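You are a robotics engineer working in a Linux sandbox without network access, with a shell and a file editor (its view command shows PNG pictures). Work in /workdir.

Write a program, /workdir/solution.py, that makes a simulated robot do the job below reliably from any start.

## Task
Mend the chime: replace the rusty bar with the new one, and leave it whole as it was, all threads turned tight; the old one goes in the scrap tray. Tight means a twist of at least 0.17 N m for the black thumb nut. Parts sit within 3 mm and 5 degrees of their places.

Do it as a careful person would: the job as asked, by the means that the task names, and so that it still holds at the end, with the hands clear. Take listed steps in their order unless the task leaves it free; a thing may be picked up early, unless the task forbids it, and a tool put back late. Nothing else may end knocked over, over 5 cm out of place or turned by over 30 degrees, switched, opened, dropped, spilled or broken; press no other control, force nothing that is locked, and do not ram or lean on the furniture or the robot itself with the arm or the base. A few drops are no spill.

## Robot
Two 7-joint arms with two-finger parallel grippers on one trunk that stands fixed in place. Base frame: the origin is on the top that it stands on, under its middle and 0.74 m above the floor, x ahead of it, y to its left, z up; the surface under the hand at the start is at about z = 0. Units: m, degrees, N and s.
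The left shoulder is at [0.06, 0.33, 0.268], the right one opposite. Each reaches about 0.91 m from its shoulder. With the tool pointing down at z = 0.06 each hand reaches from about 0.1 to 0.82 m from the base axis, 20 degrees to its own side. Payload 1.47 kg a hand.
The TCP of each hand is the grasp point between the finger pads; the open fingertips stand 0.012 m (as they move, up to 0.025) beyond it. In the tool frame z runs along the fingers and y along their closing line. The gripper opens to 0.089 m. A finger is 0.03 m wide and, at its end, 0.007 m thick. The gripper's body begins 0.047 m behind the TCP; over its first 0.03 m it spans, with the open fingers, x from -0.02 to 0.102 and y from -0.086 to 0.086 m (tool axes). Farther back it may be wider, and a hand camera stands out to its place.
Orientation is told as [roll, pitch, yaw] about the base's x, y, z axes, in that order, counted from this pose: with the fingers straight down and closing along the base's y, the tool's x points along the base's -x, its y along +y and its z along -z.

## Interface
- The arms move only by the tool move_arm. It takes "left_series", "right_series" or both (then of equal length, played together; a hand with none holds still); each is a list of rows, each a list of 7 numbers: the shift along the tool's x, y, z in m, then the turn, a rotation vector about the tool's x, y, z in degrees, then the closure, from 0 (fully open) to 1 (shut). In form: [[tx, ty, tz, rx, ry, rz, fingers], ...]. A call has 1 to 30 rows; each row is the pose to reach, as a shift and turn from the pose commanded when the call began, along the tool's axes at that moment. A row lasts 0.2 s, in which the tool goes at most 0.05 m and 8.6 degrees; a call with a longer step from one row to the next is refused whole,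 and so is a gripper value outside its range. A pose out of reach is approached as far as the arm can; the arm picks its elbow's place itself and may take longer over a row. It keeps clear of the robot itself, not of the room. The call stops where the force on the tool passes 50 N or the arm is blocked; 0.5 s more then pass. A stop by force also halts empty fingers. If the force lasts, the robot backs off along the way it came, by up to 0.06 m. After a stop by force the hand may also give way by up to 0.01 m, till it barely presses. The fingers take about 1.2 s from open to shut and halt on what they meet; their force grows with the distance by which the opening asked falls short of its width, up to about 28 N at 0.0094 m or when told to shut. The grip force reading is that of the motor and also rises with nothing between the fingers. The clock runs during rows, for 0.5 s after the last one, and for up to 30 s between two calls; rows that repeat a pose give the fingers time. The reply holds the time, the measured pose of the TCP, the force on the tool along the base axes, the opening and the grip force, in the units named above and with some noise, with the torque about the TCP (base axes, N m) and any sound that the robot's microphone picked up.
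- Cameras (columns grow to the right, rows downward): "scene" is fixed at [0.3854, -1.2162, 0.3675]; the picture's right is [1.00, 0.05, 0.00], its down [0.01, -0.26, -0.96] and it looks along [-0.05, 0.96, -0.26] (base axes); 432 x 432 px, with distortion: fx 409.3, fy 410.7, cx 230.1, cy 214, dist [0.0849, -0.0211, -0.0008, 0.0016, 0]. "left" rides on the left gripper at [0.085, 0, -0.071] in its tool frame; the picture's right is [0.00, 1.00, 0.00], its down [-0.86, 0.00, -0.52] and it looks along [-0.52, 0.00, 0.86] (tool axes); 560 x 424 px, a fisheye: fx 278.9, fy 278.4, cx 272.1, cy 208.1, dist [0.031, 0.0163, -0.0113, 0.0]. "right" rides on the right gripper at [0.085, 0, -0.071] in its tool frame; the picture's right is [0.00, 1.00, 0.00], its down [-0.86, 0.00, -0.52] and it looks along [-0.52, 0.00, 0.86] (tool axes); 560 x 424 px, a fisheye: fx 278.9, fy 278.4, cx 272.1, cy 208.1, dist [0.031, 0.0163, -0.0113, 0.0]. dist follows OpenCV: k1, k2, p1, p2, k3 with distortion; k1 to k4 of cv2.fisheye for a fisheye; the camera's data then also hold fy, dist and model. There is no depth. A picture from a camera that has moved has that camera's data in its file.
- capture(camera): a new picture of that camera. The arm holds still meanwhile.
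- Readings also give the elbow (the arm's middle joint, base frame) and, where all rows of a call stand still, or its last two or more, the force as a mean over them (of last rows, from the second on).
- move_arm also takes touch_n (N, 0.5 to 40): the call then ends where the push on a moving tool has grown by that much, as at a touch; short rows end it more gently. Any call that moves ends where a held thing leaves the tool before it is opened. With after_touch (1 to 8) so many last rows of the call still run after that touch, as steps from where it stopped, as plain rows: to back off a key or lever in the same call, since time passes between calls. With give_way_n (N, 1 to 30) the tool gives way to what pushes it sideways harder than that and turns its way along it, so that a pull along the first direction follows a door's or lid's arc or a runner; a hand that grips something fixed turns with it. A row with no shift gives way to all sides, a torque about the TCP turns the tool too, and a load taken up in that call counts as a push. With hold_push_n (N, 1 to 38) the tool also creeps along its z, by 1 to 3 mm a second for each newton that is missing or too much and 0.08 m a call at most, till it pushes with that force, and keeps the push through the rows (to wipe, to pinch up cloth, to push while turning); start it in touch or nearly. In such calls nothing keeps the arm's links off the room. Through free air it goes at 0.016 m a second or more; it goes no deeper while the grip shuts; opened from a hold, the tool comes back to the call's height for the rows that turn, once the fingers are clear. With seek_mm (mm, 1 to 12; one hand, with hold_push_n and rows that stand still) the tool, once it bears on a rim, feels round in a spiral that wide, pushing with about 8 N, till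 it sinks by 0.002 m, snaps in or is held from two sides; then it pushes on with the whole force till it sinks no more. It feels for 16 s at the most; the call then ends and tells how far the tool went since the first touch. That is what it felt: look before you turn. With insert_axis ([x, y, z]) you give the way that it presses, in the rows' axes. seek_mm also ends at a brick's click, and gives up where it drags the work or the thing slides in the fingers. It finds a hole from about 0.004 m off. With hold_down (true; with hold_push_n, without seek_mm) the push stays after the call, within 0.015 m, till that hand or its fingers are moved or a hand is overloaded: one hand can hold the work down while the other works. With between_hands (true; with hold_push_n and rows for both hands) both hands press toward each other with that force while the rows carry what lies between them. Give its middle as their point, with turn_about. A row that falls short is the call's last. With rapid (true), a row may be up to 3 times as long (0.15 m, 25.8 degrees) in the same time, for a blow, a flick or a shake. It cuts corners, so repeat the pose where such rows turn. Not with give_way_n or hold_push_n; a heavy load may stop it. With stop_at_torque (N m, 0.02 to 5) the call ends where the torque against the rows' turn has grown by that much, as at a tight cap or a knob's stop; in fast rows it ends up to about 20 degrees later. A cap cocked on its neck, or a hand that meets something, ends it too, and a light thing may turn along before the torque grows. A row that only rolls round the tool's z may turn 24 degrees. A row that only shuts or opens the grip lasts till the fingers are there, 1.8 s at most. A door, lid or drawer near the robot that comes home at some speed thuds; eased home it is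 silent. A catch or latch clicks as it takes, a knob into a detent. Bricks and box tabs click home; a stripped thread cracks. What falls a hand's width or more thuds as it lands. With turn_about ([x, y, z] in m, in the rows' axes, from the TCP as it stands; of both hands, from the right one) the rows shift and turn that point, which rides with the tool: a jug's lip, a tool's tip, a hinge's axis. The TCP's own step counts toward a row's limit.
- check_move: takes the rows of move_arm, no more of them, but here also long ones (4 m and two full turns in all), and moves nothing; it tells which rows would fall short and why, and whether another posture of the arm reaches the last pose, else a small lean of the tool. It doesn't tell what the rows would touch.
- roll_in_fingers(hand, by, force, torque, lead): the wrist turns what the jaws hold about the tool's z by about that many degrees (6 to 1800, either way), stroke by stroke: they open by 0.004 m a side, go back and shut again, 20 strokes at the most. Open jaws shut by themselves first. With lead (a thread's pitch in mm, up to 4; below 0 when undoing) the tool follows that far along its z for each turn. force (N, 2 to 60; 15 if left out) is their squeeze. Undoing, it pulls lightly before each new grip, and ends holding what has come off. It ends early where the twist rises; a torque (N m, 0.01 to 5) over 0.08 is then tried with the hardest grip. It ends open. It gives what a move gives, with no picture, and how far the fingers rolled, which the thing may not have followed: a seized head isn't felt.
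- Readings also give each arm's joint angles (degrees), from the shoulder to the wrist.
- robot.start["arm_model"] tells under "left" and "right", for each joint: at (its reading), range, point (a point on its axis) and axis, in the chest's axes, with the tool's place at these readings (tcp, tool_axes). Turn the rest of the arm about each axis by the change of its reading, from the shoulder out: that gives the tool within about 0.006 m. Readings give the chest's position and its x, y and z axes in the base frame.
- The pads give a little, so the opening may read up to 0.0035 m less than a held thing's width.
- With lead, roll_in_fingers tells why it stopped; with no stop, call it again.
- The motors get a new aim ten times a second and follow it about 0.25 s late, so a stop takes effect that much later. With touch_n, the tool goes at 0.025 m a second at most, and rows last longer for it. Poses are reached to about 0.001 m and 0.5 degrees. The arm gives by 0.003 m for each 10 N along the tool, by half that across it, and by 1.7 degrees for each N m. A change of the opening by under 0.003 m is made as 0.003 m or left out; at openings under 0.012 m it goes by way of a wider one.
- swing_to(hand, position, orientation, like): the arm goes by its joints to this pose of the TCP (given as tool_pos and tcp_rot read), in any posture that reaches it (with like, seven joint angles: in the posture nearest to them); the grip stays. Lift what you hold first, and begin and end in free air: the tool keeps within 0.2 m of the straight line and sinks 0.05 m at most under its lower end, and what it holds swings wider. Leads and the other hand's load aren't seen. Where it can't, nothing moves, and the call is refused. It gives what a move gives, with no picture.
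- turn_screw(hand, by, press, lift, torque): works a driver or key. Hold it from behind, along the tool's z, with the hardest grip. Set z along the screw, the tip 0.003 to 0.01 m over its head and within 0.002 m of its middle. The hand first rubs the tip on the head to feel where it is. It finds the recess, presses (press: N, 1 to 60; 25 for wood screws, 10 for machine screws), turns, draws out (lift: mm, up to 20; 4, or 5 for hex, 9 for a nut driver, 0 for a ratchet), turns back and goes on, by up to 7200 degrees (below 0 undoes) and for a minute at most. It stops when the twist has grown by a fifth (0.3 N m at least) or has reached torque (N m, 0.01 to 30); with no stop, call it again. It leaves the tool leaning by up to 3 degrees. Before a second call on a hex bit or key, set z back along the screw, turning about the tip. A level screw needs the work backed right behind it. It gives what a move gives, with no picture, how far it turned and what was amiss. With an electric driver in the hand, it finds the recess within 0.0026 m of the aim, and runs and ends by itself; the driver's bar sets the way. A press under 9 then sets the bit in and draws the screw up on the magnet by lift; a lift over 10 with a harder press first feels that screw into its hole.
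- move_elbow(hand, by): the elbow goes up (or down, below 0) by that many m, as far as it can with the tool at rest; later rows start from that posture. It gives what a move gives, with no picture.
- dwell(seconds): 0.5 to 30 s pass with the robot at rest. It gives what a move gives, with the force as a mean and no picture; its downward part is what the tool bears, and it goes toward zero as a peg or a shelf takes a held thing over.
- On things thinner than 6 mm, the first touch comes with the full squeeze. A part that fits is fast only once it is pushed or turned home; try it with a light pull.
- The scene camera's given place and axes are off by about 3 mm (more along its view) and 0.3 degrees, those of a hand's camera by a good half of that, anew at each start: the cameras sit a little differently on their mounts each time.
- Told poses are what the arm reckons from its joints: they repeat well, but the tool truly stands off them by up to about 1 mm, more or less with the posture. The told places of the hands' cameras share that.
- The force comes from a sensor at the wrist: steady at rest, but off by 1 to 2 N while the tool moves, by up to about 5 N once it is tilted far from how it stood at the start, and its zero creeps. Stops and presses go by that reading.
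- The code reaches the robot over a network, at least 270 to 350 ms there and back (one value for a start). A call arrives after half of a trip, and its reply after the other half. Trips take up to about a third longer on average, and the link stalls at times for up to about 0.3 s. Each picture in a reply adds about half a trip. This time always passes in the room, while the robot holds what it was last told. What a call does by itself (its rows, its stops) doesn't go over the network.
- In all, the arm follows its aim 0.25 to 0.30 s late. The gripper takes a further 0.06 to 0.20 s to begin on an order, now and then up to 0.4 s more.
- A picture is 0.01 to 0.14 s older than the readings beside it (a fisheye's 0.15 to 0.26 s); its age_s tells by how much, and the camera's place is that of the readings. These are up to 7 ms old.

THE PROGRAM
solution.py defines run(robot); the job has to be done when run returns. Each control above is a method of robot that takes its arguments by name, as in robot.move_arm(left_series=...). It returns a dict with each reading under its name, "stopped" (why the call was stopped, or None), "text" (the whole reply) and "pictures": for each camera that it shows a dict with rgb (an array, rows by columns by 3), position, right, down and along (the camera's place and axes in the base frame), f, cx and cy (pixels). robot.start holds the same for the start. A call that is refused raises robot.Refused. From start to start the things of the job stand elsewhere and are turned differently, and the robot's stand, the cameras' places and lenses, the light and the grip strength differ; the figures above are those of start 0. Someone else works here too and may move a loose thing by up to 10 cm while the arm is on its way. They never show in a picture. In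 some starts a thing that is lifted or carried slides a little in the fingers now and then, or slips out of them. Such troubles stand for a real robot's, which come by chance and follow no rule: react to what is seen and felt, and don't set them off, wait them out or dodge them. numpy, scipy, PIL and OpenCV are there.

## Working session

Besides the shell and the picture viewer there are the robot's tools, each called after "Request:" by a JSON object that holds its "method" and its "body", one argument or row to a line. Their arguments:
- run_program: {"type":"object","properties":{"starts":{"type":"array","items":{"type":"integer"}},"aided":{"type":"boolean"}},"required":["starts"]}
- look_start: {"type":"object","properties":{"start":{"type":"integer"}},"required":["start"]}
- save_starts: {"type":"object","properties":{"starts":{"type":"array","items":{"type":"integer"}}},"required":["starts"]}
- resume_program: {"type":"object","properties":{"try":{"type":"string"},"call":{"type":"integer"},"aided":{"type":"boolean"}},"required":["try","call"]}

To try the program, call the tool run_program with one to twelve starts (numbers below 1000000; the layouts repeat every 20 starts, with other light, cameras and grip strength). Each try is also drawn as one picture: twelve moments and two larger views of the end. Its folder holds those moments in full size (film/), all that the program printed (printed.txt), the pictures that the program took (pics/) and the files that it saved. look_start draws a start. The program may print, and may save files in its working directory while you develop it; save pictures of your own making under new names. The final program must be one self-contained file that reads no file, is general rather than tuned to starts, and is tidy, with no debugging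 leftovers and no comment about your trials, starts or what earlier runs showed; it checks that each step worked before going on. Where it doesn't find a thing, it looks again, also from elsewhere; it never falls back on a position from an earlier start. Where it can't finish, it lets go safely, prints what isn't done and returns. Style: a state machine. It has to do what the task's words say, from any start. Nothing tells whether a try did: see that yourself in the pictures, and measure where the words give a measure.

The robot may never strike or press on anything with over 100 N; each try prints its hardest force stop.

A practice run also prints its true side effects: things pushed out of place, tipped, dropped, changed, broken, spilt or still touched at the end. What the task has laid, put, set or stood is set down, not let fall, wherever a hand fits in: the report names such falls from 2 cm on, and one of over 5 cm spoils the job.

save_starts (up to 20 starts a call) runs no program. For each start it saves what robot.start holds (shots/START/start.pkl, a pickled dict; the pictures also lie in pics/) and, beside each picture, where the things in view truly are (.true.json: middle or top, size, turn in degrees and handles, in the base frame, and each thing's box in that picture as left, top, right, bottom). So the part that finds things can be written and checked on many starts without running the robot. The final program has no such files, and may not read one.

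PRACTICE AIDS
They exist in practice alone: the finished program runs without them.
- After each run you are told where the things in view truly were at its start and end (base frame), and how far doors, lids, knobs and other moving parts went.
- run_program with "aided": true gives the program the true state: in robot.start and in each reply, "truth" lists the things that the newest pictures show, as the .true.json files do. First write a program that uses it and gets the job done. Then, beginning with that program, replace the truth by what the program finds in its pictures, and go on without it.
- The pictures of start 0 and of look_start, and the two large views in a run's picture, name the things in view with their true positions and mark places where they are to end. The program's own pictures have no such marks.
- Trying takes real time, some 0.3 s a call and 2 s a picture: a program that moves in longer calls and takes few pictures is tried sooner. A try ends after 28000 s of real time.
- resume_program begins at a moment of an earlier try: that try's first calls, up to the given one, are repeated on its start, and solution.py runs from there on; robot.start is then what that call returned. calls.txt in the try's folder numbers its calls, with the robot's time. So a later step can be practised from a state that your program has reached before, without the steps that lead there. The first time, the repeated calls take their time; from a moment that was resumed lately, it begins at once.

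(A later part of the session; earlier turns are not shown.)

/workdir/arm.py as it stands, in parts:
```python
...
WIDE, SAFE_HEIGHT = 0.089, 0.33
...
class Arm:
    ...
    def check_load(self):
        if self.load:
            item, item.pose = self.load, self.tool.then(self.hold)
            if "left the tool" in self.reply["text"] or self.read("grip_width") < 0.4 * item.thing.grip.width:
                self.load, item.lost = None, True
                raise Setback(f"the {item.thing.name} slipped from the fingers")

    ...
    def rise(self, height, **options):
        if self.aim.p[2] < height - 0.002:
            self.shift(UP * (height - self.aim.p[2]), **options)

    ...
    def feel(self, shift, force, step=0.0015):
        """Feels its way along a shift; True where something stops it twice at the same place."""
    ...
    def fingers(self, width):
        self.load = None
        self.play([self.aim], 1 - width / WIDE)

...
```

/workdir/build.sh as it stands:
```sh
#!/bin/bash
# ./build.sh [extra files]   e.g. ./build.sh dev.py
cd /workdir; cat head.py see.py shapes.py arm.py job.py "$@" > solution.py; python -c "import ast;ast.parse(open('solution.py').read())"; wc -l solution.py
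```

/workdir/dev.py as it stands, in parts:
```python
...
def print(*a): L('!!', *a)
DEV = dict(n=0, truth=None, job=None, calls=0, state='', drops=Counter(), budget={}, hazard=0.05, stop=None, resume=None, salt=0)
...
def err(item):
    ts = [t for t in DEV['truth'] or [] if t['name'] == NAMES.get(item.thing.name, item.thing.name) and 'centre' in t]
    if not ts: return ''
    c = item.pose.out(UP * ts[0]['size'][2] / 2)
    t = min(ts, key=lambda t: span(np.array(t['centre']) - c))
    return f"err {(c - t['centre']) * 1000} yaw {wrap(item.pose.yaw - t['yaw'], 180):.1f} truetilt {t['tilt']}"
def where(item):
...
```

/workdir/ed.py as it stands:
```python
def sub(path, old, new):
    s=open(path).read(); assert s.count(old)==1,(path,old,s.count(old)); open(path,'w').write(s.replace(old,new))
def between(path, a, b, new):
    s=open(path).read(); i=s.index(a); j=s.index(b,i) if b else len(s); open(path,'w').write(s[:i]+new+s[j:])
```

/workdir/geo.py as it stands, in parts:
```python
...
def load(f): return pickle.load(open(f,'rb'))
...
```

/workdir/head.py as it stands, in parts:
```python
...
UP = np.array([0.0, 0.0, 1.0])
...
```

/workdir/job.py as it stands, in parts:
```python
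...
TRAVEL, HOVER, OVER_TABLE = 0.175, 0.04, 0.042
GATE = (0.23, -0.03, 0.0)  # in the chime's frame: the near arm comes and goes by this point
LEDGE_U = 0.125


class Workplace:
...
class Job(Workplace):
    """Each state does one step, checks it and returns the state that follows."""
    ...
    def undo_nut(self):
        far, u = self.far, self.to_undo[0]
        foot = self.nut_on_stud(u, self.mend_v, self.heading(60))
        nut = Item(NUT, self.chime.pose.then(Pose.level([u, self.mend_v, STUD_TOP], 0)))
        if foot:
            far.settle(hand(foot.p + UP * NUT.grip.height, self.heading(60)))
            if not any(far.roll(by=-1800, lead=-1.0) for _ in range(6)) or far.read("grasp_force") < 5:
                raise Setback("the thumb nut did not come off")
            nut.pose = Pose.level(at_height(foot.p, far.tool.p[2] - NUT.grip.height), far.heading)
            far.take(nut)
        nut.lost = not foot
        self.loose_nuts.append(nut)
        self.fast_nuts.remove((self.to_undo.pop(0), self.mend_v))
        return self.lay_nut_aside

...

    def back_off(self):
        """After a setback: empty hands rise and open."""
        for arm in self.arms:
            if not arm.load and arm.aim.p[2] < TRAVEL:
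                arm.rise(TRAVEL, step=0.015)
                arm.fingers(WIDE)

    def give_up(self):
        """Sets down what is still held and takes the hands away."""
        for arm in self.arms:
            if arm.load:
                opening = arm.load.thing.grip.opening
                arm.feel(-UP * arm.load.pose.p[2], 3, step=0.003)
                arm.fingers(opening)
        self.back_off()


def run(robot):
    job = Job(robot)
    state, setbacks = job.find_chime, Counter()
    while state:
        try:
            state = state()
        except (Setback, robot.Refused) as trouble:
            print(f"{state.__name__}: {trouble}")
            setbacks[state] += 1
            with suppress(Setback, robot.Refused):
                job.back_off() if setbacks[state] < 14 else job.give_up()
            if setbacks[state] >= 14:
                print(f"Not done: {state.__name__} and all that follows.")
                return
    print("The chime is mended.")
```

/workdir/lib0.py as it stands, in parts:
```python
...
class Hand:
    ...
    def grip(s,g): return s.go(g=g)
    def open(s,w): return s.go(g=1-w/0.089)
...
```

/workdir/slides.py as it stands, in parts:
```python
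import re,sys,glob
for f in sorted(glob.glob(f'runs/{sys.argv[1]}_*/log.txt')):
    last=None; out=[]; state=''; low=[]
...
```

Request:
{"method": "run_program", "body": {
  "starts": [0,14,19,1,2,3],
  "aided": true
}}

```text
start 0: the program ran to its end; ended at 250 s after 150 calls; force stops 0; side effects: none; picture: runs/028_start0/film.png
truly, at the start (base frame, m): new bar middle [0.353, -0.463, 0.019], turned -66.0 degrees; chime cover middle [0.226, -0.198, 0.057], turned -45.0 degrees; scrap tray top [0.544, -0.552, 0.004], turned -45.0 degrees; leaflet middle [0.509, -0.138, 0.133], turned -46.0 degrees; card rest middle [0.353, -0.463, 0.009], turned -66.0 degrees; scrap tray middle [0.544, -0.552, 0.013], turned -45.0 degrees; door chime base middle [0.226, -0.198, 0.03], turned -45.0 degrees
truly, at the end (base frame, m): brass tone bar middle [0.259, -0.165, 0.052], turned -45.0 degrees; new bar middle [0.353, -0.463, 0.019], turned -66.0 degrees; black thumb nut middle [0.162, -0.199, 0.062], turned -45.0 degrees; black thumb nut middle [0.226, -0.262, 0.062], turned -45.0 degrees; black thumb nut middle [0.227, -0.134, 0.062], turned -45.0 degrees; black thumb nut middle [0.291, -0.197, 0.062], turned -45.0 degrees; chime cover middle [0.449, -0.718, 0.039], turned -45.0 degrees; rusty bar middle [0.194, -0.23, 0.052], turned -45.0 degrees; scrap tray top [0.545, -0.551, 0.004], turned -45.0 degrees; scrap tray middle [0.545, -0.551, 0.013], turned -45.0 degrees; card rest middle [0.353, -0.463, 0.009], turned -66.0 degrees; leaflet middle [0.509, -0.138, 0.133], turned -46.0 degrees; door chime base middle [0.226, -0.198, 0.03], turned -45.0 degrees

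start 14: the program ran to its end; ended at 203 s after 117 calls; force stops 0; side effects: none; picture: runs/028_start14/film.png
truly, at the start (base frame, m): new bar middle [0.421, -0.334, 0.019], turned -26.0 degrees; chime cover middle [0.191, -0.163, 0.057], turned -45.0 degrees; scrap tray top [0.509, -0.516, 0.004], turned -45.0 degrees; leaflet middle [0.472, -0.076, 0.133], turned -37.0 degrees; scrap tray middle [0.509, -0.516, 0.013], turned -45.0 degrees; card rest middle [0.421, -0.334, 0.009], turned -26.0 degrees; door chime base middle [0.191, -0.163, 0.03], turned -45.0 degrees
truly, at the end (base frame, m): brass tone bar middle [0.224, -0.13, 0.052], turned -45.0 degrees; new bar middle [0.421, -0.334, 0.019], turned -26.0 degrees; black thumb nut middle [0.192, -0.098, 0.062], turned -45.0 degrees; chime cover middle [0.394, -0.671, 0.039], turned -45.0 degrees; rusty bar middle [0.159, -0.195, 0.052], turned -45.0 degrees; scrap tray top [0.509, -0.516, 0.004], turned -45.0 degrees; scrap tray middle [0.509, -0.516, 0.013], turned -45.0 degrees; card rest middle [0.421, -0.334, 0.009], turned -26.0 degrees; leaflet middle [0.472, -0.076, 0.133], turned -37.0 degrees; door chime base middle [0.191, -0.162, 0.03], turned -45.0 degrees

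start 19: the program ran to its end; ended at 226 s after 143 calls; force stops 0; side effects: none; picture: runs/028_start19/film.png
truly, at the start (base frame, m): new bar middle [0.478, 0.315, 0.019], turned 33.0 degrees; chime cover middle [0.233, 0.191, 0.057], turned 45.0 degrees; scrap tray top [0.587, 0.509, 0.004], turned 45.0 degrees; leaflet middle [0.285, 0.604, 0.133], turned 36.0 degrees; door chime base middle [0.233, 0.191, 0.03], turned 45.0 degrees; card rest middle [0.478, 0.315, 0.009], turned 33.0 degrees; scrap tray middle [0.587, 0.509, 0.013], turned 45.0 degrees
truly, at the end (base frame, m): brass tone bar middle [0.201, 0.223, 0.052], turned 45.0 degrees; new bar middle [0.479, 0.314, 0.019], turned 34.0 degrees; black thumb nut middle [0.234, 0.126, 0.062], turned 45.0 degrees; black thumb nut middle [0.298, 0.19, 0.062], turned 45.0 degrees; black thumb nut middle [0.169, 0.191, 0.062], turned 45.0 degrees; black thumb nut middle [0.233, 0.255, 0.062], turned 45.0 degrees; chime cover middle [0.613, 0.237, 0.039], turned 45.0 degrees; rusty bar middle [0.266, 0.158, 0.052], turned 45.0 degrees; scrap tray top [0.587, 0.509, 0.004], turned 45.0 degrees; card rest middle [0.478, 0.315, 0.009], turned 33.0 degrees; scrap tray middle [0.587, 0.509, 0.013], turned 45.0 degrees; door chime base middle [0.234, 0.191, 0.03], turned 45.0 degrees

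start 1: the program ran to its end; ended at 237 s after 146 calls; force stops 0; side effects: none; picture: runs/028_start1/film.png
truly, at the start (base frame, m): new bar middle [0.338, -0.452, 0.019], turned -37.0 degrees; chime cover middle [0.226, -0.198, 0.057], turned -45.0 degrees; scrap tray top [0.544, -0.552, 0.004], turned -45.0 degrees; leaflet middle [0.618, -0.076, 0.133], turned -52.0 degrees; door chime base middle [0.226, -0.198, 0.03], turned -45.0 degrees; card rest middle [0.338, -0.452, 0.009], turned -37.0 degrees; scrap tray middle [0.544, -0.552, 0.013], turned -45.0 degrees
truly, at the end (base frame, m): new bar middle [0.338, -0.453, 0.019], turned -35.0 degrees; black thumb nut middle [0.162, -0.198, 0.062], turned -45.0 degrees; black thumb nut middle [0.226, -0.262, 0.062], turned -45.0 degrees; chime cover middle [0.437, -0.702, 0.039], turned -45.0 degrees; rusty bar middle [0.194, -0.23, 0.052], turned -45.0 degrees; scrap tray top [0.545, -0.552, 0.004], turned -45.0 degrees; scrap tray middle [0.545, -0.552, 0.013], turned -45.0 degrees; card rest middle [0.338, -0.452, 0.009], turned -37.0 degrees; door chime base middle [0.227, -0.198, 0.03], turned -45.0 degrees

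start 2: the program ran to its end; ended at 239 s after 144 calls; force stops 0; side effects: none; picture: runs/028_start2/film.png
truly, at the start (base frame, m): new bar middle [0.369, -0.429, 0.019], turned -36.0 degrees; chime cover middle [0.226, -0.198, 0.057], turned -45.0 degrees; scrap tray top [0.544, -0.552, 0.004], turned -45.0 degrees; leaflet middle [0.572, -0.105, 0.133], turned -32.0 degrees; card rest middle [0.369, -0.429, 0.009], turned -36.0 degrees; scrap tray middle [0.544, -0.552, 0.013], turned -45.0 degrees; door chime base middle [0.226, -0.198, 0.03], turned -45.0 degrees
truly, at the end (base frame, m): brass tone bar middle [0.259, -0.165, 0.052], turned -45.0 degrees; new bar middle [0.369, -0.429, 0.019], turned -36.0 degrees; black thumb nut middle [0.162, -0.198, 0.062], turned -45.0 degrees; black thumb nut middle [0.226, -0.262, 0.062], turned -45.0 degrees; black thumb nut middle [0.228, -0.133, 0.062], turned -45.0 degrees; black thumb nut middle [0.291, -0.197, 0.062], turned -45.0 degrees; chime cover middle [0.394, -0.675, 0.039], turned -45.0 degrees; rusty bar middle [0.194, -0.23, 0.052], turned -45.0 degrees; scrap tray top [0.544, -0.552, 0.004], turned -45.0 degrees; scrap tray middle [0.544, -0.552, 0.013], turned -45.0 degrees; card rest middle [0.369, -0.429, 0.009], turned -36.0 degrees; door chime base middle [0.227, -0.197, 0.03], turned -45.0 degrees

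start 3: the program ran to its end; ended at 244 s after 148 calls; force stops 0; side effects: none; picture: runs/028_start3/film.png
truly, at the start (base frame, m): new bar middle [0.413, -0.37, 0.019], turned -78.0 degrees; chime cover middle [0.226, -0.198, 0.057], turned -45.0 degrees; scrap tray top [0.544, -0.552, 0.004], turned -45.0 degrees; leaflet middle [0.569, -0.05, 0.133], turned -49.0 degrees; card rest middle [0.413, -0.37, 0.009], turned -78.0 degrees; door chime base middle [0.226, -0.198, 0.03], turned -45.0 degrees; scrap tray middle [0.544, -0.552, 0.013], turned -45.0 degrees
truly, at the end (base frame, m): brass tone bar middle [0.259, -0.165, 0.052], turned -45.0 degrees; new bar middle [0.414, -0.371, 0.019], turned -79.0 degrees; black thumb nut middle [0.162, -0.198, 0.062], turned -45.0 degrees; black thumb nut middle [0.226, -0.262, 0.062], turned -45.0 degrees; black thumb nut middle [0.228, -0.133, 0.062], turned -45.0 degrees; black thumb nut middle [0.291, -0.197, 0.062], turned -45.0 degrees; chime cover middle [0.39, -0.675, 0.039], turned -45.0 degrees; rusty bar middle [0.194, -0.23, 0.052], turned -45.0 degrees; scrap tray top [0.544, -0.552, 0.004], turned -45.0 degrees; scrap tray middle [0.544, -0.552, 0.013], turned -45.0 degrees; card rest middle [0.413, -0.37, 0.009], turned -78.0 degrees; leaflet middle [0.569, -0.05, 0.133], turned -49.0 degrees; door chime base middle [0.227, -0.198, 0.03], turned -45.0 degrees
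```

```bash
cd /workdir && cat > rep.py <<'E'
# compact report of setbacks and searches:  rep.py RUN [starts]
import re,sys,glob
for f in sorted(glob.glob(f'runs/{sys.argv[1]}_*/log.txt')):
    if sys.argv[2:] and f.split('start')[1].split('/')[0] not in sys.argv[2:]: continue
    print('---',f.split('/')[1]); last=''; pend=None
    for l in open(f):
        l=l.rstrip()
        if l.startswith('=='): last=l
        if ' locate ' in l:
            l=re.sub(r'\s+',' ',l).replace('locate ','').replace('thumb nut','nut').replace('rusty bar','old').replace('new bar','new').replace('truetilt','T').replace('[ ','[')
            l=re.sub(r'(-?\d+)\.\d\b',r'\1',l); l=re.sub(r'(nut|old|new|cover) (\d+ \S+) \1',r'\1 \2',l)
            if pend and 'None' not in l and int(l.split()[0][1:])-int(pend.split()[0][1:])==3:
                print(l,'(1st: %s)'%re.sub(r'.* (tilt \S+).* (err \[.*?\]).*',r'\1 \2',pend) if ' err ' in pend else ''); pend=None
            else:
                if pend: print(pend)
                pend=l
            continue
        if l.startswith('!!') or 'Error' in l or 'STOP' in l or ('stopped' in l and 'TOUCH' not in l and 'left the tool' not in l and 'come off' not in l and 'twist at the wrist' not in l):
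            if pend: print(pend); pend=None
            print(' ',l[:150].replace('from the fingers',''))
    if pend: print(pend)
    print('  last',last)
E
python rep.py 028
```

```text
--- 028_start0
  !! lay_cover_aside: the cover slipped 
 #25 cover 1082 0.98 [0 -0 19] yaw 179 tilt 0 err [-0 -0 -0] yaw -0 T 0 (1st: tilt 0 err [-0 -1 -0])
  !! lay_cover_aside: the cover slipped 
 #36 cover 1116 0.98 [376 -137 15] yaw -175 tilt 11 axis -87 err [0 -0 0] yaw -0 T 11 (1st: tilt 11 err [0 -1 0])
  !! The chime is mended.
  last == inspect_chime call 150
--- 028_start1
  !! lay_cover_aside: the cover slipped 
 #26 cover 1063 0.94 [238 -22 20] yaw -176 tilt 9 axis 59 err [0 0 -0] yaw 0 T 10 (1st: tilt 9 err [1 0 -0])
  !! lay_cover_aside: the cover slipped 
 #36 cover 1061 0.95 [417 -160 11] yaw 179 tilt 5 axis -42 err [1 0 -0] yaw 0 T 5 (1st: tilt 5 err [1 0 0])
  !! The chime is mended.
  last == inspect_chime call 146
--- 028_start14
  !! lay_cover_aside: the cover slipped 
 #25 cover 1069 0.96 [0 -0 19] yaw -179 tilt 0 err [-0 -0 -0] yaw 0 T 0 (1st: tilt 0 err [-1 -0 -0])
  !! The chime is mended.
  last == inspect_chime call 117
--- 028_start19
  !! lay_cover_aside: the cover slipped 
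 #26 cover 1049 0.93 [234 -20 20] yaw 0 tilt 10 axis 57 err [0 -0 -0] yaw -0 T 10 (1st: tilt 10 err [0 -0 0])
  !! lay_cover_aside: the cover slipped 
 #36 cover 1111 0.98 [297 -186 10] yaw 4 tilt 8 axis -86 err [-0 -0 -1] yaw 0 T 8 (1st: tilt 8 err [0 -0 -0])
  !! The chime is mended.
  last == inspect_chime call 143
--- 028_start2
  !! lay_cover_aside: the cover slipped 
 #25 cover 1085 0.98 [-0 0 19] yaw 179 tilt 0 err [-1 -0 -0] yaw -0 T 0 (1st: tilt 0 err [-1 0 -1])
  !! lay_cover_aside: the cover slipped 
 #35 cover 1062 0.96 [226 -31 19] yaw -179 tilt 1 err [-0 0 -0] yaw -0 T 1 (1st: tilt 1 err [-0 0 -0])
  !! The chime is mended.
  last == inspect_chime call 144
--- 028_start3
  !! lay_cover_aside: the cover slipped 
 #26 cover 1079 0.94 [103 -62 27] yaw 32 tilt 21 axis -58 err [-0 -0 0] yaw -0 T 22 (1st: tilt 21 err [-0 0 -0])
  !! lay_cover_aside: the cover slipped 
 #36 cover 1021 0.92 [455 -208 0] yaw 179 tilt 0 err [0 0 -0] yaw -0 T 0 (1st: tilt 0 err [0 0 -0])
  !! The chime is mended.
  last == inspect_chime call 148
```

```bash
cd /workdir && python - <<'E'
from ed import *
between('job.py','    def back_off(',None,'''    def back_off(self):
        """After a setback: empty hands rise and open."""
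        for arm in self.arms:
            if not arm.load and arm.aim.p[2] < TRAVEL:
                arm.rise(TRAVEL, step=0.015)
                arm.fingers(WIDE)

    def give_up(self):
        """Sets down what is still held and takes the hands away."""
        for arm in self.arms:
            if arm.load:
                opening = arm.load.thing.grip.opening
                arm.feel(-UP * (arm.load.foot + 0.005), 3, step=0.003)
                arm.fingers(opening)
        self.back_off()


def run(robot):
    job = Job(robot)
    state, visits = job.find_chime, Counter()
    while state and visits[state] < PATIENCE:
        visits[state] += 1
        try:
            state = state()
        except (Setback, robot.Refused) as trouble:
            print(f"{state.__name__}: {trouble}")
            with suppress(Setback, robot.Refused):
                job.back_off()
    if state:
        with suppress(Setback, robot.Refused):
            job.give_up()
        print(f"Not done: {state.__name__} and all that follows.")
    else:
        print("The chime is mended.")
''')
sub('job.py','''LEDGE_U = 0.125
''','''LEDGE_U = 0.125
PATIENCE = 12  # how often one state may be entered
''')
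E
cat > c1.py <<'E'
PATIENCE = 18
def SETUP(job):
    DEV['budget'] = dict(lay_nut_aside=3, scrap_old_bar=3, seat_new_bar=3); DEV['hazard'] = 0.07; DEV['stop'] = 'start_nut'
E
./build.sh dev.py c1.py
```

```text
1395 solution.py
```

Request:
{"method": "run_program", "body": {
  "starts": [0,14,19,8,9,10,11,16],
  "aided": true
}}

```text
start 0: the program ran to its end; ended at 1363 s after 616 calls; force stops 0; side effects: none; picture: runs/029_start0/film.png
truly, at the start (base frame, m): new bar middle [0.353, -0.463, 0.019], turned -66.0 degrees; chime cover middle [0.226, -0.198, 0.057], turned -45.0 degrees; scrap tray top [0.544, -0.552, 0.004], turned -45.0 degrees; leaflet middle [0.509, -0.138, 0.133], turned -46.0 degrees; card rest middle [0.353, -0.463, 0.009], turned -66.0 degrees; scrap tray middle [0.544, -0.552, 0.013], turned -45.0 degrees; door chime base middle [0.226, -0.198, 0.03], turned -45.0 degrees
truly, at the end (base frame, m): brass tone bar middle [0.261, -0.165, 0.052], turned -46.0 degrees; new bar middle [0.353, -0.463, 0.019], turned -66.0 degrees; black thumb nut middle [0.339, -0.264, 0.029], turned 29.0 degrees; black thumb nut middle [0.291, -0.309, 0.026], turned 65.0 degrees; black thumb nut middle [0.229, -0.132, 0.062], turned -46.0 degrees; black thumb nut middle [0.292, -0.197, 0.062], turned -46.0 degrees; chime cover middle [0.444, -0.712, 0.039], turned -45.0 degrees; rusty bar middle [0.194, -0.227, 0.052], turned -46.0 degrees; scrap tray top [0.544, -0.552, 0.004], turned -45.0 degrees; door chime base middle [0.228, -0.197, 0.03], turned -46.0 degrees; leaflet middle [0.509, -0.138, 0.133], turned -46.0 degrees; card rest middle [0.353, -0.463, 0.009], turned -66.0 degrees; scrap tray middle [0.544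, -0.552, 0.013], turned -45.0 degrees

start 14: the program ran to its end; ended at 1755 s after 846 calls; force stops 0; side effects: none; picture: runs/029_start14/film.png
truly, at the start (base frame, m): new bar middle [0.421, -0.334, 0.019], turned -26.0 degrees; chime cover middle [0.191, -0.163, 0.057], turned -45.0 degrees; scrap tray top [0.509, -0.516, 0.004], turned -45.0 degrees; leaflet middle [0.472, -0.076, 0.133], turned -37.0 degrees; scrap tray middle [0.509, -0.516, 0.013], turned -45.0 degrees; card rest middle [0.421, -0.334, 0.009], turned -26.0 degrees; door chime base middle [0.191, -0.163, 0.03], turned -45.0 degrees
truly, at the end (base frame, m): brass tone bar middle [0.224, -0.128, 0.052], turned -45.0 degrees; new bar middle [0.361, -0.318, 0.002], turned -42.0 degrees; black thumb nut middle [0.302, -0.226, 0.026], turned -106.0 degrees; black thumb nut middle [0.256, -0.272, 0.026], turned -21.0 degrees; black thumb nut middle [0.192, -0.096, 0.062], turned -45.0 degrees; black thumb nut middle [0.256, -0.16, 0.062], turned -45.0 degrees; chime cover middle [0.39, -0.675, 0.039], turned -45.0 degrees; rusty bar middle [0.507, -0.517, 0.006], turned -45.0 degrees; scrap tray top [0.509, -0.516, 0.004], turned -45.0 degrees; card rest middle [0.438, -0.314, 0.009], turned -34.0 degrees; door chime base middle [0.191, -0.16, 0.03], turned -45.0 degrees; leaflet middle [0.472, -0.076, 0.133], turned -37.0 degrees; scrap tray middle [0.509, -0.516, 0.013], turned -45.0 degrees

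start 19: the program ran to its end; ended at 1432 s after 651 calls; force stops 0; side effects: none; picture: runs/029_start19/film.png
truly, at the start (base frame, m): new bar middle [0.478, 0.315, 0.019], turned 33.0 degrees; chime cover middle [0.233, 0.191, 0.057], turned 45.0 degrees; scrap tray top [0.587, 0.509, 0.004], turned 45.0 degrees; leaflet middle [0.285, 0.604, 0.133], turned 36.0 degrees; door chime base middle [0.233, 0.191, 0.03], turned 45.0 degrees; card rest middle [0.478, 0.315, 0.009], turned 33.0 degrees; scrap tray middle [0.587, 0.509, 0.013], turned 45.0 degrees
truly, at the end (base frame, m): brass tone bar middle [0.203, 0.22, 0.052], turned 45.0 degrees; new bar middle [0.478, 0.315, 0.019], turned 33.0 degrees; black thumb nut middle [0.305, 0.306, 0.026], turned -149.0 degrees; black thumb nut middle [0.356, 0.251, 0.026], turned 50.0 degrees; black thumb nut middle [0.171, 0.188, 0.062], turned 45.0 degrees; black thumb nut middle [0.235, 0.251, 0.062], turned 45.0 degrees; chime cover middle [0.613, 0.238, 0.039], turned 45.0 degrees; rusty bar middle [0.267, 0.154, 0.052], turned 45.0 degrees; scrap tray top [0.587, 0.509, 0.004], turned 45.0 degrees; door chime base middle [0.235, 0.187, 0.03], turned 45.0 degrees; card rest middle [0.478, 0.315, 0.009], turned 33.0 degrees; leaflet middle [0.297, 0.587, 0.133], turned 38.0 degrees; scrap tray middle [0.587, 0.509, 0.013], turned 45.0 degrees

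start 8: the program ran to its end; ended at 724 s after 230 calls; force stops 0; side effects: none; picture: runs/029_start8/film.png
truly, at the start (base frame, m): new bar middle [0.313, -0.452, 0.019], turned -13.0 degrees; chime cover middle [0.226, -0.198, 0.057], turned -45.0 degrees; scrap tray top [0.544, -0.552, 0.004], turned -45.0 degrees; leaflet middle [0.651, -0.118, 0.133], turned -36.0 degrees; card rest middle [0.313, -0.452, 0.009], turned -13.0 degrees; scrap tray middle [0.544, -0.552, 0.013], turned -45.0 degrees; door chime base middle [0.226, -0.198, 0.03], turned -45.0 degrees
truly, at the end (base frame, m): brass tone bar middle [0.26, -0.163, 0.052], turned -45.0 degrees; new bar middle [0.313, -0.452, 0.019], turned -13.0 degrees; black thumb nut middle [0.254, -0.341, 0.026], turned -150.0 degrees; black thumb nut middle [0.292, -0.307, 0.026], turned 44.0 degrees; black thumb nut middle [0.228, -0.131, 0.062], turned -45.0 degrees; black thumb nut middle [0.291, -0.195, 0.062], turned -45.0 degrees; chime cover middle [0.42, -0.688, 0.039], turned -45.0 degrees; rusty bar middle [0.194, -0.228, 0.052], turned -45.0 degrees; scrap tray top [0.544, -0.552, 0.004], turned -45.0 degrees; door chime base middle [0.227, -0.196, 0.03], turned -45.0 degrees; card rest middle [0.313, -0.452, 0.009], turned -13.0 degrees; scrap tray middle [0.544, -0.552, 0.013], turned -45.0 degrees; leaflet middle [0.651, -0.118, 0.133], turned -36.0 degrees

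start 9: the program ran to its end; ended at 597 s after 222 calls; force stops 0; side effects: none; picture: runs/029_start9/film.png
truly, at the start (base frame, m): new bar middle [0.216, -0.437, 0.019], turned -78.0 degrees; chime cover middle [0.226, -0.198, 0.057], turned -45.0 degrees; scrap tray top [0.544, -0.552, 0.004], turned -45.0 degrees; leaflet middle [0.631, -0.172, 0.133], turned -42.0 degrees; scrap tray middle [0.544, -0.552, 0.013], turned -45.0 degrees; card rest middle [0.216, -0.437, 0.009], turned -78.0 degrees; door chime base middle [0.226, -0.198, 0.03], turned -45.0 degrees
truly, at the end (base frame, m): brass tone bar middle [0.259, -0.165, 0.052], turned -45.0 degrees; new bar middle [0.216, -0.437, 0.019], turned -78.0 degrees; black thumb nut middle [0.162, -0.198, 0.062], turned -45.0 degrees; black thumb nut middle [0.38, -0.52, 0.008], turned -127.0 degrees; black thumb nut middle [0.227, -0.133, 0.062], turned -45.0 degrees; black thumb nut middle [0.291, -0.197, 0.062], turned -45.0 degrees; chime cover middle [0.39, -0.676, 0.039], turned -45.0 degrees; rusty bar middle [0.194, -0.23, 0.052], turned -45.0 degrees; scrap tray top [0.544, -0.552, 0.004], turned -45.0 degrees; door chime base middle [0.227, -0.198, 0.03], turned -45.0 degrees; card rest middle [0.216, -0.437, 0.009], turned -78.0 degrees; scrap tray middle [0.544, -0.552, 0.013], turned -45.0 degrees; leaflet middle [0.631, -0.172, 0.133], turned -42.0 degrees

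start 10: the program ran to its end; ended at 807 s after 379 calls; force stops 0; side effects: none; picture: runs/029_start10/film.png
truly, at the start (base frame, m): new bar middle [0.341, -0.473, 0.019], turned -41.0 degrees; chime cover middle [0.226, -0.198, 0.057], turned -45.0 degrees; scrap tray top [0.544, -0.552, 0.004], turned -45.0 degrees; leaflet middle [0.653, -0.177, 0.133], turned -60.0 degrees; card rest middle [0.341, -0.473, 0.009], turned -41.0 degrees; door chime base middle [0.226, -0.198, 0.03], turned -45.0 degrees; scrap tray middle [0.544, -0.552, 0.013], turned -45.0 degrees
truly, at the end (base frame, m): brass tone bar middle [0.259, -0.166, 0.052], turned -45.0 degrees; new bar middle [0.341, -0.473, 0.019], turned -41.0 degrees; black thumb nut middle [0.162, -0.199, 0.062], turned -45.0 degrees; black thumb nut middle [0.256, -0.249, 0.034], turned -149.0 degrees; black thumb nut middle [0.227, -0.134, 0.062], turned -45.0 degrees; black thumb nut middle [0.29, -0.198, 0.062], turned -45.0 degrees; chime cover middle [0.443, -0.712, 0.039], turned -44.0 degrees; rusty bar middle [0.193, -0.231, 0.052], turned -45.0 degrees; scrap tray top [0.544, -0.552, 0.004], turned -45.0 degrees; door chime base middle [0.226, -0.198, 0.03], turned -45.0 degrees; card rest middle [0.341, -0.473, 0.009], turned -41.0 degrees; leaflet middle [0.653, -0.177, 0.133], turned -60.0 degrees; scrap tray middle [0.544, -0.552, 0.013], turned -45.0 degrees

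start 11: the program ran to its end; ended at 663 s after 271 calls; force stops 0; side effects: none; picture: runs/029_start11/film.png
truly, at the start (base frame, m): new bar middle [0.365, -0.407, 0.019], turned -33.0 degrees; chime cover middle [0.226, -0.198, 0.057], turned -45.0 degrees; scrap tray top [0.544, -0.552, 0.004], turned -45.0 degrees; card rest middle [0.365, -0.407, 0.009], turned -33.0 degrees; scrap tray middle [0.544, -0.552, 0.013], turned -45.0 degrees; leaflet middle [0.627, -0.114, 0.133], turned -39.0 degrees; door chime base middle [0.226, -0.198, 0.03], turned -45.0 degrees
truly, at the end (base frame, m): brass tone bar middle [0.26, -0.165, 0.052], turned -45.0 degrees; new bar middle [0.366, -0.407, 0.019], turned -33.0 degrees; black thumb nut middle [0.163, -0.198, 0.062], turned -45.0 degrees; black thumb nut middle [0.438, -0.351, 0.013], turned -6.0 degrees; black thumb nut middle [0.229, -0.133, 0.062], turned -45.0 degrees; black thumb nut middle [0.292, -0.197, 0.062], turned -45.0 degrees; chime cover middle [0.4, -0.668, 0.039], turned -45.0 degrees; rusty bar middle [0.195, -0.23, 0.052], turned -45.0 degrees; scrap tray top [0.544, -0.552, 0.004], turned -45.0 degrees; door chime base middle [0.228, -0.197, 0.03], turned -45.0 degrees; card rest middle [0.366, -0.407, 0.009], turned -33.0 degrees; scrap tray middle [0.544, -0.552, 0.013], turned -45.0 degrees

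start 16: the program ran to its end; ended at 989 s after 403 calls; force stops 0; side effects: none; picture: runs/029_start16/film.png
truly, at the start (base frame, m): new bar middle [0.428, -0.346, 0.019], turned -38.0 degrees; chime cover middle [0.262, -0.163, 0.057], turned -45.0 degrees; scrap tray top [0.58, -0.516, 0.004], turned -45.0 degrees; card rest middle [0.428, -0.346, 0.009], turned -38.0 degrees; scrap tray middle [0.58, -0.516, 0.013], turned -45.0 degrees; leaflet middle [0.573, -0.095, 0.133], turned -28.0 degrees; door chime base middle [0.262, -0.163, 0.03], turned -45.0 degrees
truly, at the end (base frame, m): brass tone bar middle [0.293, -0.129, 0.052], turned -45.0 degrees; new bar middle [0.228, -0.193, 0.052], turned -45.0 degrees; black thumb nut middle [0.372, -0.229, 0.026], turned 29.0 degrees; black thumb nut middle [0.326, -0.273, 0.026], turned 54.0 degrees; black thumb nut middle [0.261, -0.097, 0.062], turned -45.0 degrees; black thumb nut middle [0.325, -0.161, 0.062], turned -45.0 degrees; chime cover middle [0.428, -0.641, 0.039], turned -45.0 degrees; rusty bar middle [0.573, -0.512, 0.006], turned -45.0 degrees; scrap tray top [0.58, -0.516, 0.004], turned -45.0 degrees; door chime base middle [0.26, -0.161, 0.03], turned -45.0 degrees; card rest middle [0.428, -0.346, 0.009], turned -38.0 degrees; leaflet middle [0.573, -0.095, 0.133], turned -28.0 degrees
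```

```bash
cd /workdir && python rep.py 029
```

```text
--- 029_start0
  !! lay_nut_aside: the thumb nut slipped 
 #33 nut 174 0.98 [45 -46 59] yaw 38 tilt 1 err [0 -0 0] yaw -59 T 0 (1st: tilt 0 err [0 -0 -1])
  !! lay_nut_aside: the thumb nut slipped 
  !! recover_nut: the left arm fell short: out of reach
  !! recover_nut: the left arm fell short: out of reach
 #44 nut 178 0.99 [126 -46 17] yaw 41 tilt 1 err [-0 0 -0] yaw -69 T 0 (1st: tilt 2 err [-0 -0 -1])
  !! lay_nut_aside: the thumb nut slipped 
 #62 nut 147 0.73 [20 -40 59] yaw -150 tilt 47 axis -153 err [0 0 -0] yaw -69 T 47 (1st: tilt 45 err [-0 -0 -2])
 #71 nut 156 0.81 [133 31 23] yaw 170 tilt 47 axis 180 err [0 -0 -0] yaw -83 T 48 (1st: tilt 47 err [0 -0 -1])
  !! recover_nut: the thumb nut is no longer where it was
 #79 nut 156 0.81 [133 30 22] yaw 172 tilt 48 axis -180 err [-0 -1 -1] yaw -81 T 48 (1st: tilt 47 err [0 -1 -0])
  !! recover_nut: the thumb nut is no longer where it was
 #87 nut 157 0.81 [133 30 22] yaw 174 tilt 48 axis 179 err [0 -1 -0] yaw -79 T 48 (1st: tilt 47 err [0 -1 -0])
  !! recover_nut: the thumb nut is no longer where it was
 #95 nut 154 0.79 [133 31 23] yaw 174 tilt 47 axis 180 err [0 -1 -0] yaw -79 T 48 (1st: tilt 47 err [-0 -1 -1])
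  !! recover_nut: the thumb nut is no longer where it was
 #103 nut 149 0.76 [133 30 22] yaw -173 tilt 48 axis 179 err [-0 -1 -1] yaw -67 T 48 (1st: tilt 47 err [-0 -1 -1])
  !! recover_nut: the thumb nut is no longer where it was
 #111 nut 147 0.76 [133 30 22] yaw 173 tilt 48 axis 180 err [-0 -1 -0] yaw -80 T 48 (1st: tilt 47 err [-0 -1 -1])
  !! recover_nut: the thumb nut is no longer where it was
 #119 nut 149 0.77 [133 30 22] yaw 175 tilt 48 axis 179 err [-0 -1 -0] yaw -78 T 48 (1st: tilt 47 err [0 -1 -0])
  !! recover_nut: the thumb nut is no longer where it was
 #127 nut 141 0.73 [133 30 22] yaw 170 tilt 48 axis 180 err [-0 -1 -1] yaw -83 T 48 (1st: tilt 47 err [-0 -1 -1])
  !! recover_nut: the thumb nut is no longer where it was
 #135 nut 147 0.75 [133 30 22] yaw 178 tilt 48 axis 179 err [-0 -1 -0] yaw -75 T 48 (1st: tilt 47 err [0 -1 -0])
  !! recover_nut: the thumb nut is no longer where it was
 #143 nut 151 0.78 [133 30 23] yaw 168 tilt 47 axis 180 err [0 -1 -0] yaw -85 T 48 (1st: tilt 46 err [0 -1 -0])
  !! recover_nut: the thumb nut is no longer where it was
 #151 nut 144 0.74 [133 30 23] yaw -179 tilt 47 axis 179 err [0 -1 -0] yaw -73 T 48 (1st: tilt 47 err [0 -1 -0])
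  !! recover_nut: the thumb nut is no longer where it was
 #159 nut 145 0.76 [133 30 22] yaw -178 tilt 47 axis 180 err [-0 -1 -1] yaw -72 T 48 (1st: tilt 47 err [-0 -1 -0])
  !! recover_nut: the thumb nut is no longer where it was
 #167 nut 154 0.80 [133 30 22] yaw 169 tilt 47 axis 179 err [-0 -1 -0] yaw -83 T 48 (1st: tilt 47 err [0 -1 -0])
  !! recover_nut: the thumb nut is no longer where it was
  !! Not done: recover_nut and all that follows.
  last == recover_nut call 588
--- 029_start10
  !! lay_nut_aside: the thumb nut slipped 
  !! recover_nut: the left arm fell short: out of reach
  !! recover_nut: the left arm fell short: out of reach
  !! recover_nut: the left arm fell short: out of reach
  !! recover_nut: the left arm fell short: out of reach
  !! recover_nut: the left arm fell short: out of reach
 #31 nut 153 0.85 [56 -15 25] yaw 38 tilt 1 err [-0 -0 -0] yaw -38 T 0
 #34 nut None
  !! recover_nut: the thumb nut is not to be seen
 #37 nut 144 0.80 [56 -15 25] yaw 44 tilt 2 err [-0 -0 -0] yaw -31 T 0
 #40 nut None
  !! recover_nut: the thumb nut is not to be seen
 #43 nut 156 0.87 [56 -15 24] yaw 48 tilt 1 err [-0 -0 -1] yaw -27 T 0
 #46 nut None
  !! recover_nut: the thumb nut is not to be seen
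 #49 nut 159 0.88 [56 -15 25] yaw 40 tilt 2 err [-0 -0 -0] yaw -35 T 0
 #52 nut None
  !! recover_nut: the thumb nut is not to be seen
 #55 nut 147 0.82 [56 -15 24] yaw 35 tilt 1 err [-1 -0 -1] yaw -40 T 0
 #58 nut None
  !! recover_nut: the thumb nut is not to be seen
 #61 nut 154 0.86 [56 -15 24] yaw 36 tilt 1 err [-0 0 -1] yaw -39 T 0
 #64 nut None
  !! recover_nut: the thumb nut is not to be seen
 #67 nut 157 0.87 [56 -15 24] yaw 43 tilt 1 err [-0 -0 -1] yaw -32 T 0
 #70 nut None
  !! recover_nut: the thumb nut is not to be seen
 #73 nut 148 0.82 [56 -15 25] yaw 35 tilt 1 err [-0 -0 -0] yaw -40 T 0
 #76 nut None
  !! recover_nut: the thumb nut is not to be seen
 #79 nut 152 0.84 [56 -15 24] yaw 36 tilt 2 err [-0 -0 -1] yaw -39 T 0
 #82 nut None
  !! recover_nut: the thumb nut is not to be seen
 #85 nut 148 0.82 [56 -15 24] yaw 38 tilt 2 err [-1 -0 -1] yaw -37 T 0
 #88 nut None
  !! recover_nut: the thumb nut is not to be seen
 #91 nut 152 0.84 [56 -15 24] yaw 39 tilt 1 err [-0 -0 -0] yaw -36 T 0
 #94 nut None
  !! recover_nut: the thumb nut is not to be seen
 #97 nut 153 0.85 [56 -15 25] yaw -142 tilt 1 err [-0 -0 -0] yaw -39 T 0
 #100 nut None
  !! recover_nut: the thumb nut is not to be seen
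 #103 nut 153 0.85 [56 -15 25] yaw 38 tilt 1 err [-0 -0 -0] yaw -38 T 0
 #106 nut None
  !! recover_nut: the thumb nut is not to be seen
  !! Not done: recover_nut and all that follows.
  last == recover_nut call 359
--- 029_start11
  !! lay_cover_aside: the cover slipped 
 #26 cover 1028 0.93 [37 -2 36] yaw 178 tilt 10 axis -3 err [0 -0 0] yaw 0 T 10 (1st: tilt 9 err [0 -1 0])
  !! lay_cover_aside: the cover slipped 
 #36 cover 1060 0.93 [123 -60 39] yaw -179 tilt 16 axis -60 err [0 -0 0] yaw 0 T 17 (1st: tilt 16 err [0 -1 0])
  !! lay_nut_aside: the thumb nut slipped 
 #49 nut None
  !! recover_nut: the thumb nut is not to be seen
 #52 nut None
  !! recover_nut: the thumb nut is not to be seen
 #55 nut None
  !! recover_nut: the thumb nut is not to be seen
 #58 nut None
  !! recover_nut: the thumb nut is not to be seen
 #61 nut None
  !! recover_nut: the thumb nut is not to be seen
 #64 nut None
  !! recover_nut: the thumb nut is not to be seen
 #67 nut None
  !! recover_nut: the thumb nut is not to be seen
 #70 nut None
  !! recover_nut: the thumb nut is not to be seen
 #73 nut None
  !! recover_nut: the thumb nut is not to be seen
 #76 nut None
  !! recover_nut: the thumb nut is not to be seen
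 #79 nut None
  !! recover_nut: the thumb nut is not to be seen
 #82 nut None
  !! recover_nut: the thumb nut is not to be seen
 #85 nut None
  !! recover_nut: the thumb nut is not to be seen
 #88 nut None
  !! recover_nut: the thumb nut is not to be seen
 #91 nut None
  !! recover_nut: the thumb nut is not to be seen
 #94 nut None
  !! recover_nut: the thumb nut is not to be seen
 #97 nut None
  !! recover_nut: the thumb nut is not to be seen
 #100 nut None
  !! recover_nut: the thumb nut is not to be seen
  !! Not done: recover_nut and all that follows.
  last == recover_nut call 265
--- 029_start14
  !! lay_nut_aside: the thumb nut slipped 
 #33 nut 166 0.93 [45 -45 59] yaw 33 tilt 1 err [0 -0 0] yaw 3 T 0 (1st: tilt 1 err [0 0 -0])
  !! lay_nut_aside: the thumb nut is stuck
  !! lay_nut_aside: the thumb nut slipped 
 #48 nut 163 0.91 [64 -48 54] yaw 37 tilt 1 err [0 0 -0] yaw 12 T 0 (1st: tilt 1 err [0 0 -0])
  !! scrap_old_bar: the rusty bar slipped 
 #81 old 225 0.82 [222 -30 9] yaw 177 tilt 7 axis 4 err [-0 -0 -1] yaw -0 T 7 (1st: tilt 14 err [-0 -0 -1])
  !! scrap_old_bar: something keeps the fingers from the rusty bar
 #89 old 227 0.82 [222 -30 8] yaw 177 tilt 7 axis 0 err [-0 -0 -1] yaw -0 T 7 (1st: tilt 7 err [-0 -0 -0])
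  !! scrap_old_bar: the rusty bar slipped 
 #100 old 241 0.87 [475 -24 6] yaw 179 tilt 10 axis -91 err [0 -0 2] yaw -0 T 0 (1st: tilt 6 err [0 -0 -0])
  !! seat_new_bar: the new bar slipped 
 #111 new 239 0.87 [230 -30 2] yaw 179 tilt 8 axis -91 err [0 -1 2] yaw 0 T 0 (1st: tilt 1 err [-0 -1 0])
  !! seat_new_bar: something keeps the fingers from the new bar
 #118 new 250 0.91 [229 -30 1] yaw 179 tilt 8 axis -90 err [-0 -0 1] yaw 0 T 0 (1st: tilt 6 err [-0 -0 1])
  !! seat_new_bar: something keeps the fingers from the new bar
 #125 new 237 0.86 [229 -30 2] yaw 179 tilt 8 axis -90 err [-0 -0 2] yaw 0 T 0 (1st: tilt 6 err [-0 -1 1])
  !! seat_new_bar: the fingers missed the new bar
 #133 new 235 0.85 [228 -21 2] yaw -173 tilt 8 axis -85 err [-0 -0 2] yaw -0 T 0 (1st: tilt 1 err [0 -1 0])
  !! seat_new_bar: the fingers missed the new bar
 #141 new 233 0.84 [228 -12 2] yaw -178 tilt 8 axis -90 err [0 -0 2] yaw 0 T 0 (1st: tilt 1 err [0 -1 0])
  !! seat_new_bar: the fingers missed the new bar
 #149 new 234 0.85 [227 -6 2] yaw -172 tilt 8 axis -83 err [-0 -0 1] yaw -0 T 0 (1st: tilt 2 err [0 -0 0])
  !! seat_new_bar: something keeps the fingers from the new bar
 #156 new 242 0.88 [227 -5 1] yaw -172 tilt 8 axis -83 err [-0 -0 1] yaw -0 T 0 (1st: tilt 4 err [0 -0 1])
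  !! seat_new_bar: something keeps the fingers from the new bar
 #163 new 242 0.88 [227 -6 1] yaw -172 tilt 8 axis -83 err [-0 -0 1] yaw -0 T 0 (1st: tilt 3 err [0 -0 2])
  !! seat_new_bar: something keeps the fingers from the new bar
 #170 new 235 0.85 [228 -6 1] yaw -172 tilt 8 axis -84 err [-0 -0 1] yaw -0 T 0 (1st: tilt 0 err [0 -0 0])
  !! seat_new_bar: the fingers missed the new bar
 #178 new 247 0.89 [229 -3 1] yaw -175 tilt 8 axis -87 err [-0 -0 1] yaw -0 T 0 (1st: tilt 1 err [-0 -1 0])
  !! seat_new_bar: something keeps the fingers from the new bar
 #185 new 237 0.86 [229 -3 2] yaw -175 tilt 8 axis -87 err [-0 -0 2] yaw -0 T 0 (1st: tilt 4 err [-0 -1 1])
  !! seat_new_bar: the fingers missed the new bar
 #193 new 240 0.87 [228 1 1] yaw -171 tilt 8 axis -82 err [-0 -0 1] yaw 0 T 0 (1st: tilt 2 err [0 -1 1])
  !! seat_new_bar: the new bar is no longer where it was
  !! seat_new_bar: something keeps the fingers from the new bar
 #203 new 238 0.86 [228 1 1] yaw -171 tilt 8 axis -82 err [0 -0 1] yaw 0 T 0 (1st: tilt 3 err [-0 -1 1])
  !! seat_new_bar: something keeps the fingers from the new bar
 #210 new 246 0.89 [228 1 1] yaw -171 tilt 8 axis -82 err [-0 -0 1] yaw 0 T 0 (1st: tilt 6 err [0 -1 1])
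  !! seat_new_bar: something keeps the fingers from the new bar
 #217 new 245 0.89 [228 1 1] yaw -171 tilt 7 axis -82 err [-0 -0 1] yaw 0 T 0 (1st: tilt 5 err [0 -1 1])
  !! seat_new_bar: the fingers missed the new bar
 #225 new 238 0.86 [231 1 2] yaw -176 tilt 8 axis -88 err [-0 -0 2] yaw 0 T 0 (1st: tilt 6 err [-0 -1 1])
  !! seat_new_bar: the fingers missed the new bar
  !! Not done: seat_new_bar and all that follows.
  last == seat_new_bar call 817
--- 029_start16
  !! lay_nut_aside: the thumb nut slipped 
 #33 nut 166 0.95 [45 -45 59] yaw 34 tilt 0 err [-0 -0 0] yaw -65 T 0 (1st: tilt 4 err [-0 -0 0])
  !! lay_nut_aside: the thumb nut slipped 
 #52 nut 158 0.94 [44 -45 59] yaw 25 tilt 2 err [-0 -0 0] yaw -44 T 0 (1st: tilt 3 err [-0 -0 -0])
  !! lay_nut_aside: the thumb nut slipped 
 #62 nut 172 0.96 [43 -46 58] yaw 38 tilt 0 err [-1 -0 -0] yaw -36 T 0 (1st: tilt 4 err [-1 -1 -0])
  !! scrap_old_bar: the rusty bar slipped 
 #87 old 264 0.96 [9 -45 60] yaw 179 tilt 0 err [-0 -0 -0] yaw -0 T 0 (1st: tilt 1 err [-0 -0 -0])
  !! scrap_old_bar: the rusty bar slipped 
 #99 old 237 0.86 [469 -22 5] yaw -179 tilt 9 axis -91 err [-1 -1 2] yaw -0 T 0 (1st: tilt 5 err [-1 -1 -0])
  !! The chime is mended.
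  last == start_nut call 403
--- 029_start19
  !! lay_nut_aside: the thumb nut slipped 
 #32 nut 180 1.00 [126 -42 17] yaw -51 tilt 0 err [1 0 -0] yaw -70 T 0
  !! recover_nut: the right arm fell short: out of reach
 #38 nut 155 0.89 [126 -41 17] yaw -51 tilt 0 err [0 0 0] yaw -70 T 0 (1st: tilt 0 err [0 0 -1])
  !! lay_nut_aside: the thumb nut slipped 
  !! recover_nut: the right arm fell short: out of reach
  !! recover_nut: the right arm fell short: out of reach
 #47 nut 139 0.95 [109 -34 37] yaw -8 tilt 150 axis 179 err [1 0 -0] yaw -51 T 149 (1st: tilt 149 err [1 0 -0])
 #56 nut 153 0.91 [119 34 33] yaw 140 tilt 179 axis -72 err [0 -0 -0] yaw -72 T 180 (1st: tilt 177 err [0 -0 -1])
 #65 nut 150 0.92 [205 31 16] yaw 137 tilt 179 axis 54 
 #74 nut 147 0.86 [113 32 34] yaw 138 tilt 179 axis -142 err [0 0 -0] yaw -84 T 180 (1st: tilt 176 err [0 0 0])
 #83 nut 153 0.93 [191 31 16] yaw 167 tilt 179 axis -80 
 #92 nut 154 0.94 [193 28 15] yaw 166 tilt 179 axis -5 err [0 -0 -0] yaw -64 T 180 (1st: tilt 179 err [0 -0 0])
 #101 nut 149 0.92 [207 28 16] yaw 140 tilt 179 axis -49 
  !! recover_nut: the thumb nut slipped 
 #110 nut 146 0.85 [113 32 34] yaw 138 tilt 179 axis 144 err [0 -0 -0] yaw -59 T 180 (1st: tilt 179 err [0 -0 0])
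  !! recover_nut: the thumb nut is no longer where it was
 #118 nut 152 0.90 [113 32 34] yaw 139 tilt 179 axis 141 err [0 -0 -0] yaw -58 T 180 (1st: tilt 14 err [0 -0 -4])
 #127 nut 156 0.95 [195 35 16] yaw 137 tilt 179 axis 49 err [0 0 0] yaw -58 T 180 (1st: tilt 178 err [0 0 -0])
  !! recover_nut: the thumb nut is no longer where it was
 #134 nut 152 0.84 [247 11 -2] yaw -91 tilt 48 axis -45 err [-1 -0 -4] yaw 73 T 180 (1st: tilt 178 err [0 -0 -0])
  !! recover_nut: the thumb nut is no longer where it was
 #142 nut 154 0.94 [253 5 16] yaw 137 tilt 179 axis 60 err [0 -0 0] yaw -57 T 180 (1st: tilt 177 err [0 -0 -0])
 #151 nut 149 0.88 [113 31 34] yaw 136 tilt 178 axis 143 err [0 0 -0] yaw -62 T 180 (1st: tilt 177 err [0 0 0])
 #160 nut 150 0.79 [139 33 30] yaw 92 tilt 90 axis -174 err [-0 -0 -0] yaw -2 T 90 (1st: tilt 90 err [0 -0 -0])
  !! Not done: recover_nut and all that follows.
  last == recover_nut call 612
--- 029_start8
  !! lay_nut_aside: the thumb nut slipped 
 #33 nut 165 0.94 [45 -45 59] yaw 37 tilt 1 err [0 -0 0] yaw -52 T 0 (1st: tilt 0 err [0 -0 -0])
  !! lay_nut_aside: the thumb nut slipped 
 #51 nut 172 0.96 [-46 -45 59] yaw 44 tilt 1 err [-0 -0 0] yaw -46 T 0 (1st: tilt 2 err [-0 -0 -0])
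  !! lay_nut_aside: the thumb nut slipped 
  !! recover_nut: the left arm fell short: out of reach
  !! recover_nut: the left arm fell short: out of reach
  !! recover_nut: the left arm fell short: out of reach
  !! recover_nut: the left arm fell short: out of reach
  !! recover_nut: the left arm fell short: out of reach
  !! recover_nut: the left arm fell short: out of reach
  !! recover_nut: the left arm fell short: out of reach
  !! recover_nut: the left arm fell short: out of reach
  !! recover_nut: the left arm fell short: out of reach
  !! recover_nut: the left arm fell short: out of reach
  !! recover_nut: the left arm fell short: out of reach
  !! recover_nut: the left arm fell short: out of reach
  !! recover_nut: the left arm fell short: out of reach
  !! recover_nut: the left arm fell short: out of reach
  !! recover_nut: the left arm fell short: out of reach
  !! recover_nut: the left arm fell short: out of reach
  !! Not done: recover_nut and all that follows.
  last == recover_nut call 228
--- 029_start9
  !! lay_nut_aside: the thumb nut slipped 
 #30 nut None
  !! recover_nut: the thumb nut is not to be seen
 #33 nut None
  !! recover_nut: the thumb nut is not to be seen
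 #36 nut None
  !! recover_nut: the thumb nut is not to be seen
 #39 nut None
  !! recover_nut: the thumb nut is not to be seen
 #42 nut None
  !! recover_nut: the thumb nut is not to be seen
 #45 nut None
  !! recover_nut: the thumb nut is not to be seen
 #48 nut None
  !! recover_nut: the thumb nut is not to be seen
 #51 nut None
  !! recover_nut: the thumb nut is not to be seen
 #54 nut None
  !! recover_nut: the thumb nut is not to be seen
 #57 nut None
  !! recover_nut: the thumb nut is not to be seen
 #60 nut None
  !! recover_nut: the thumb nut is not to be seen
 #63 nut None
  !! recover_nut: the thumb nut is not to be seen
 #66 nut None
  !! recover_nut: the thumb nut is not to be seen
 #69 nut None
  !! recover_nut: the thumb nut is not to be seen
 #72 nut None
  !! recover_nut: the thumb nut is not to be seen
 #75 nut None
  !! recover_nut: the thumb nut is not to be seen
 #78 nut None
  !! recover_nut: the thumb nut is not to be seen
 #81 nut None
  !! recover_nut: the thumb nut is not to be seen
  !! Not done: recover_nut and all that follows.
  last == recover_nut call 216
```

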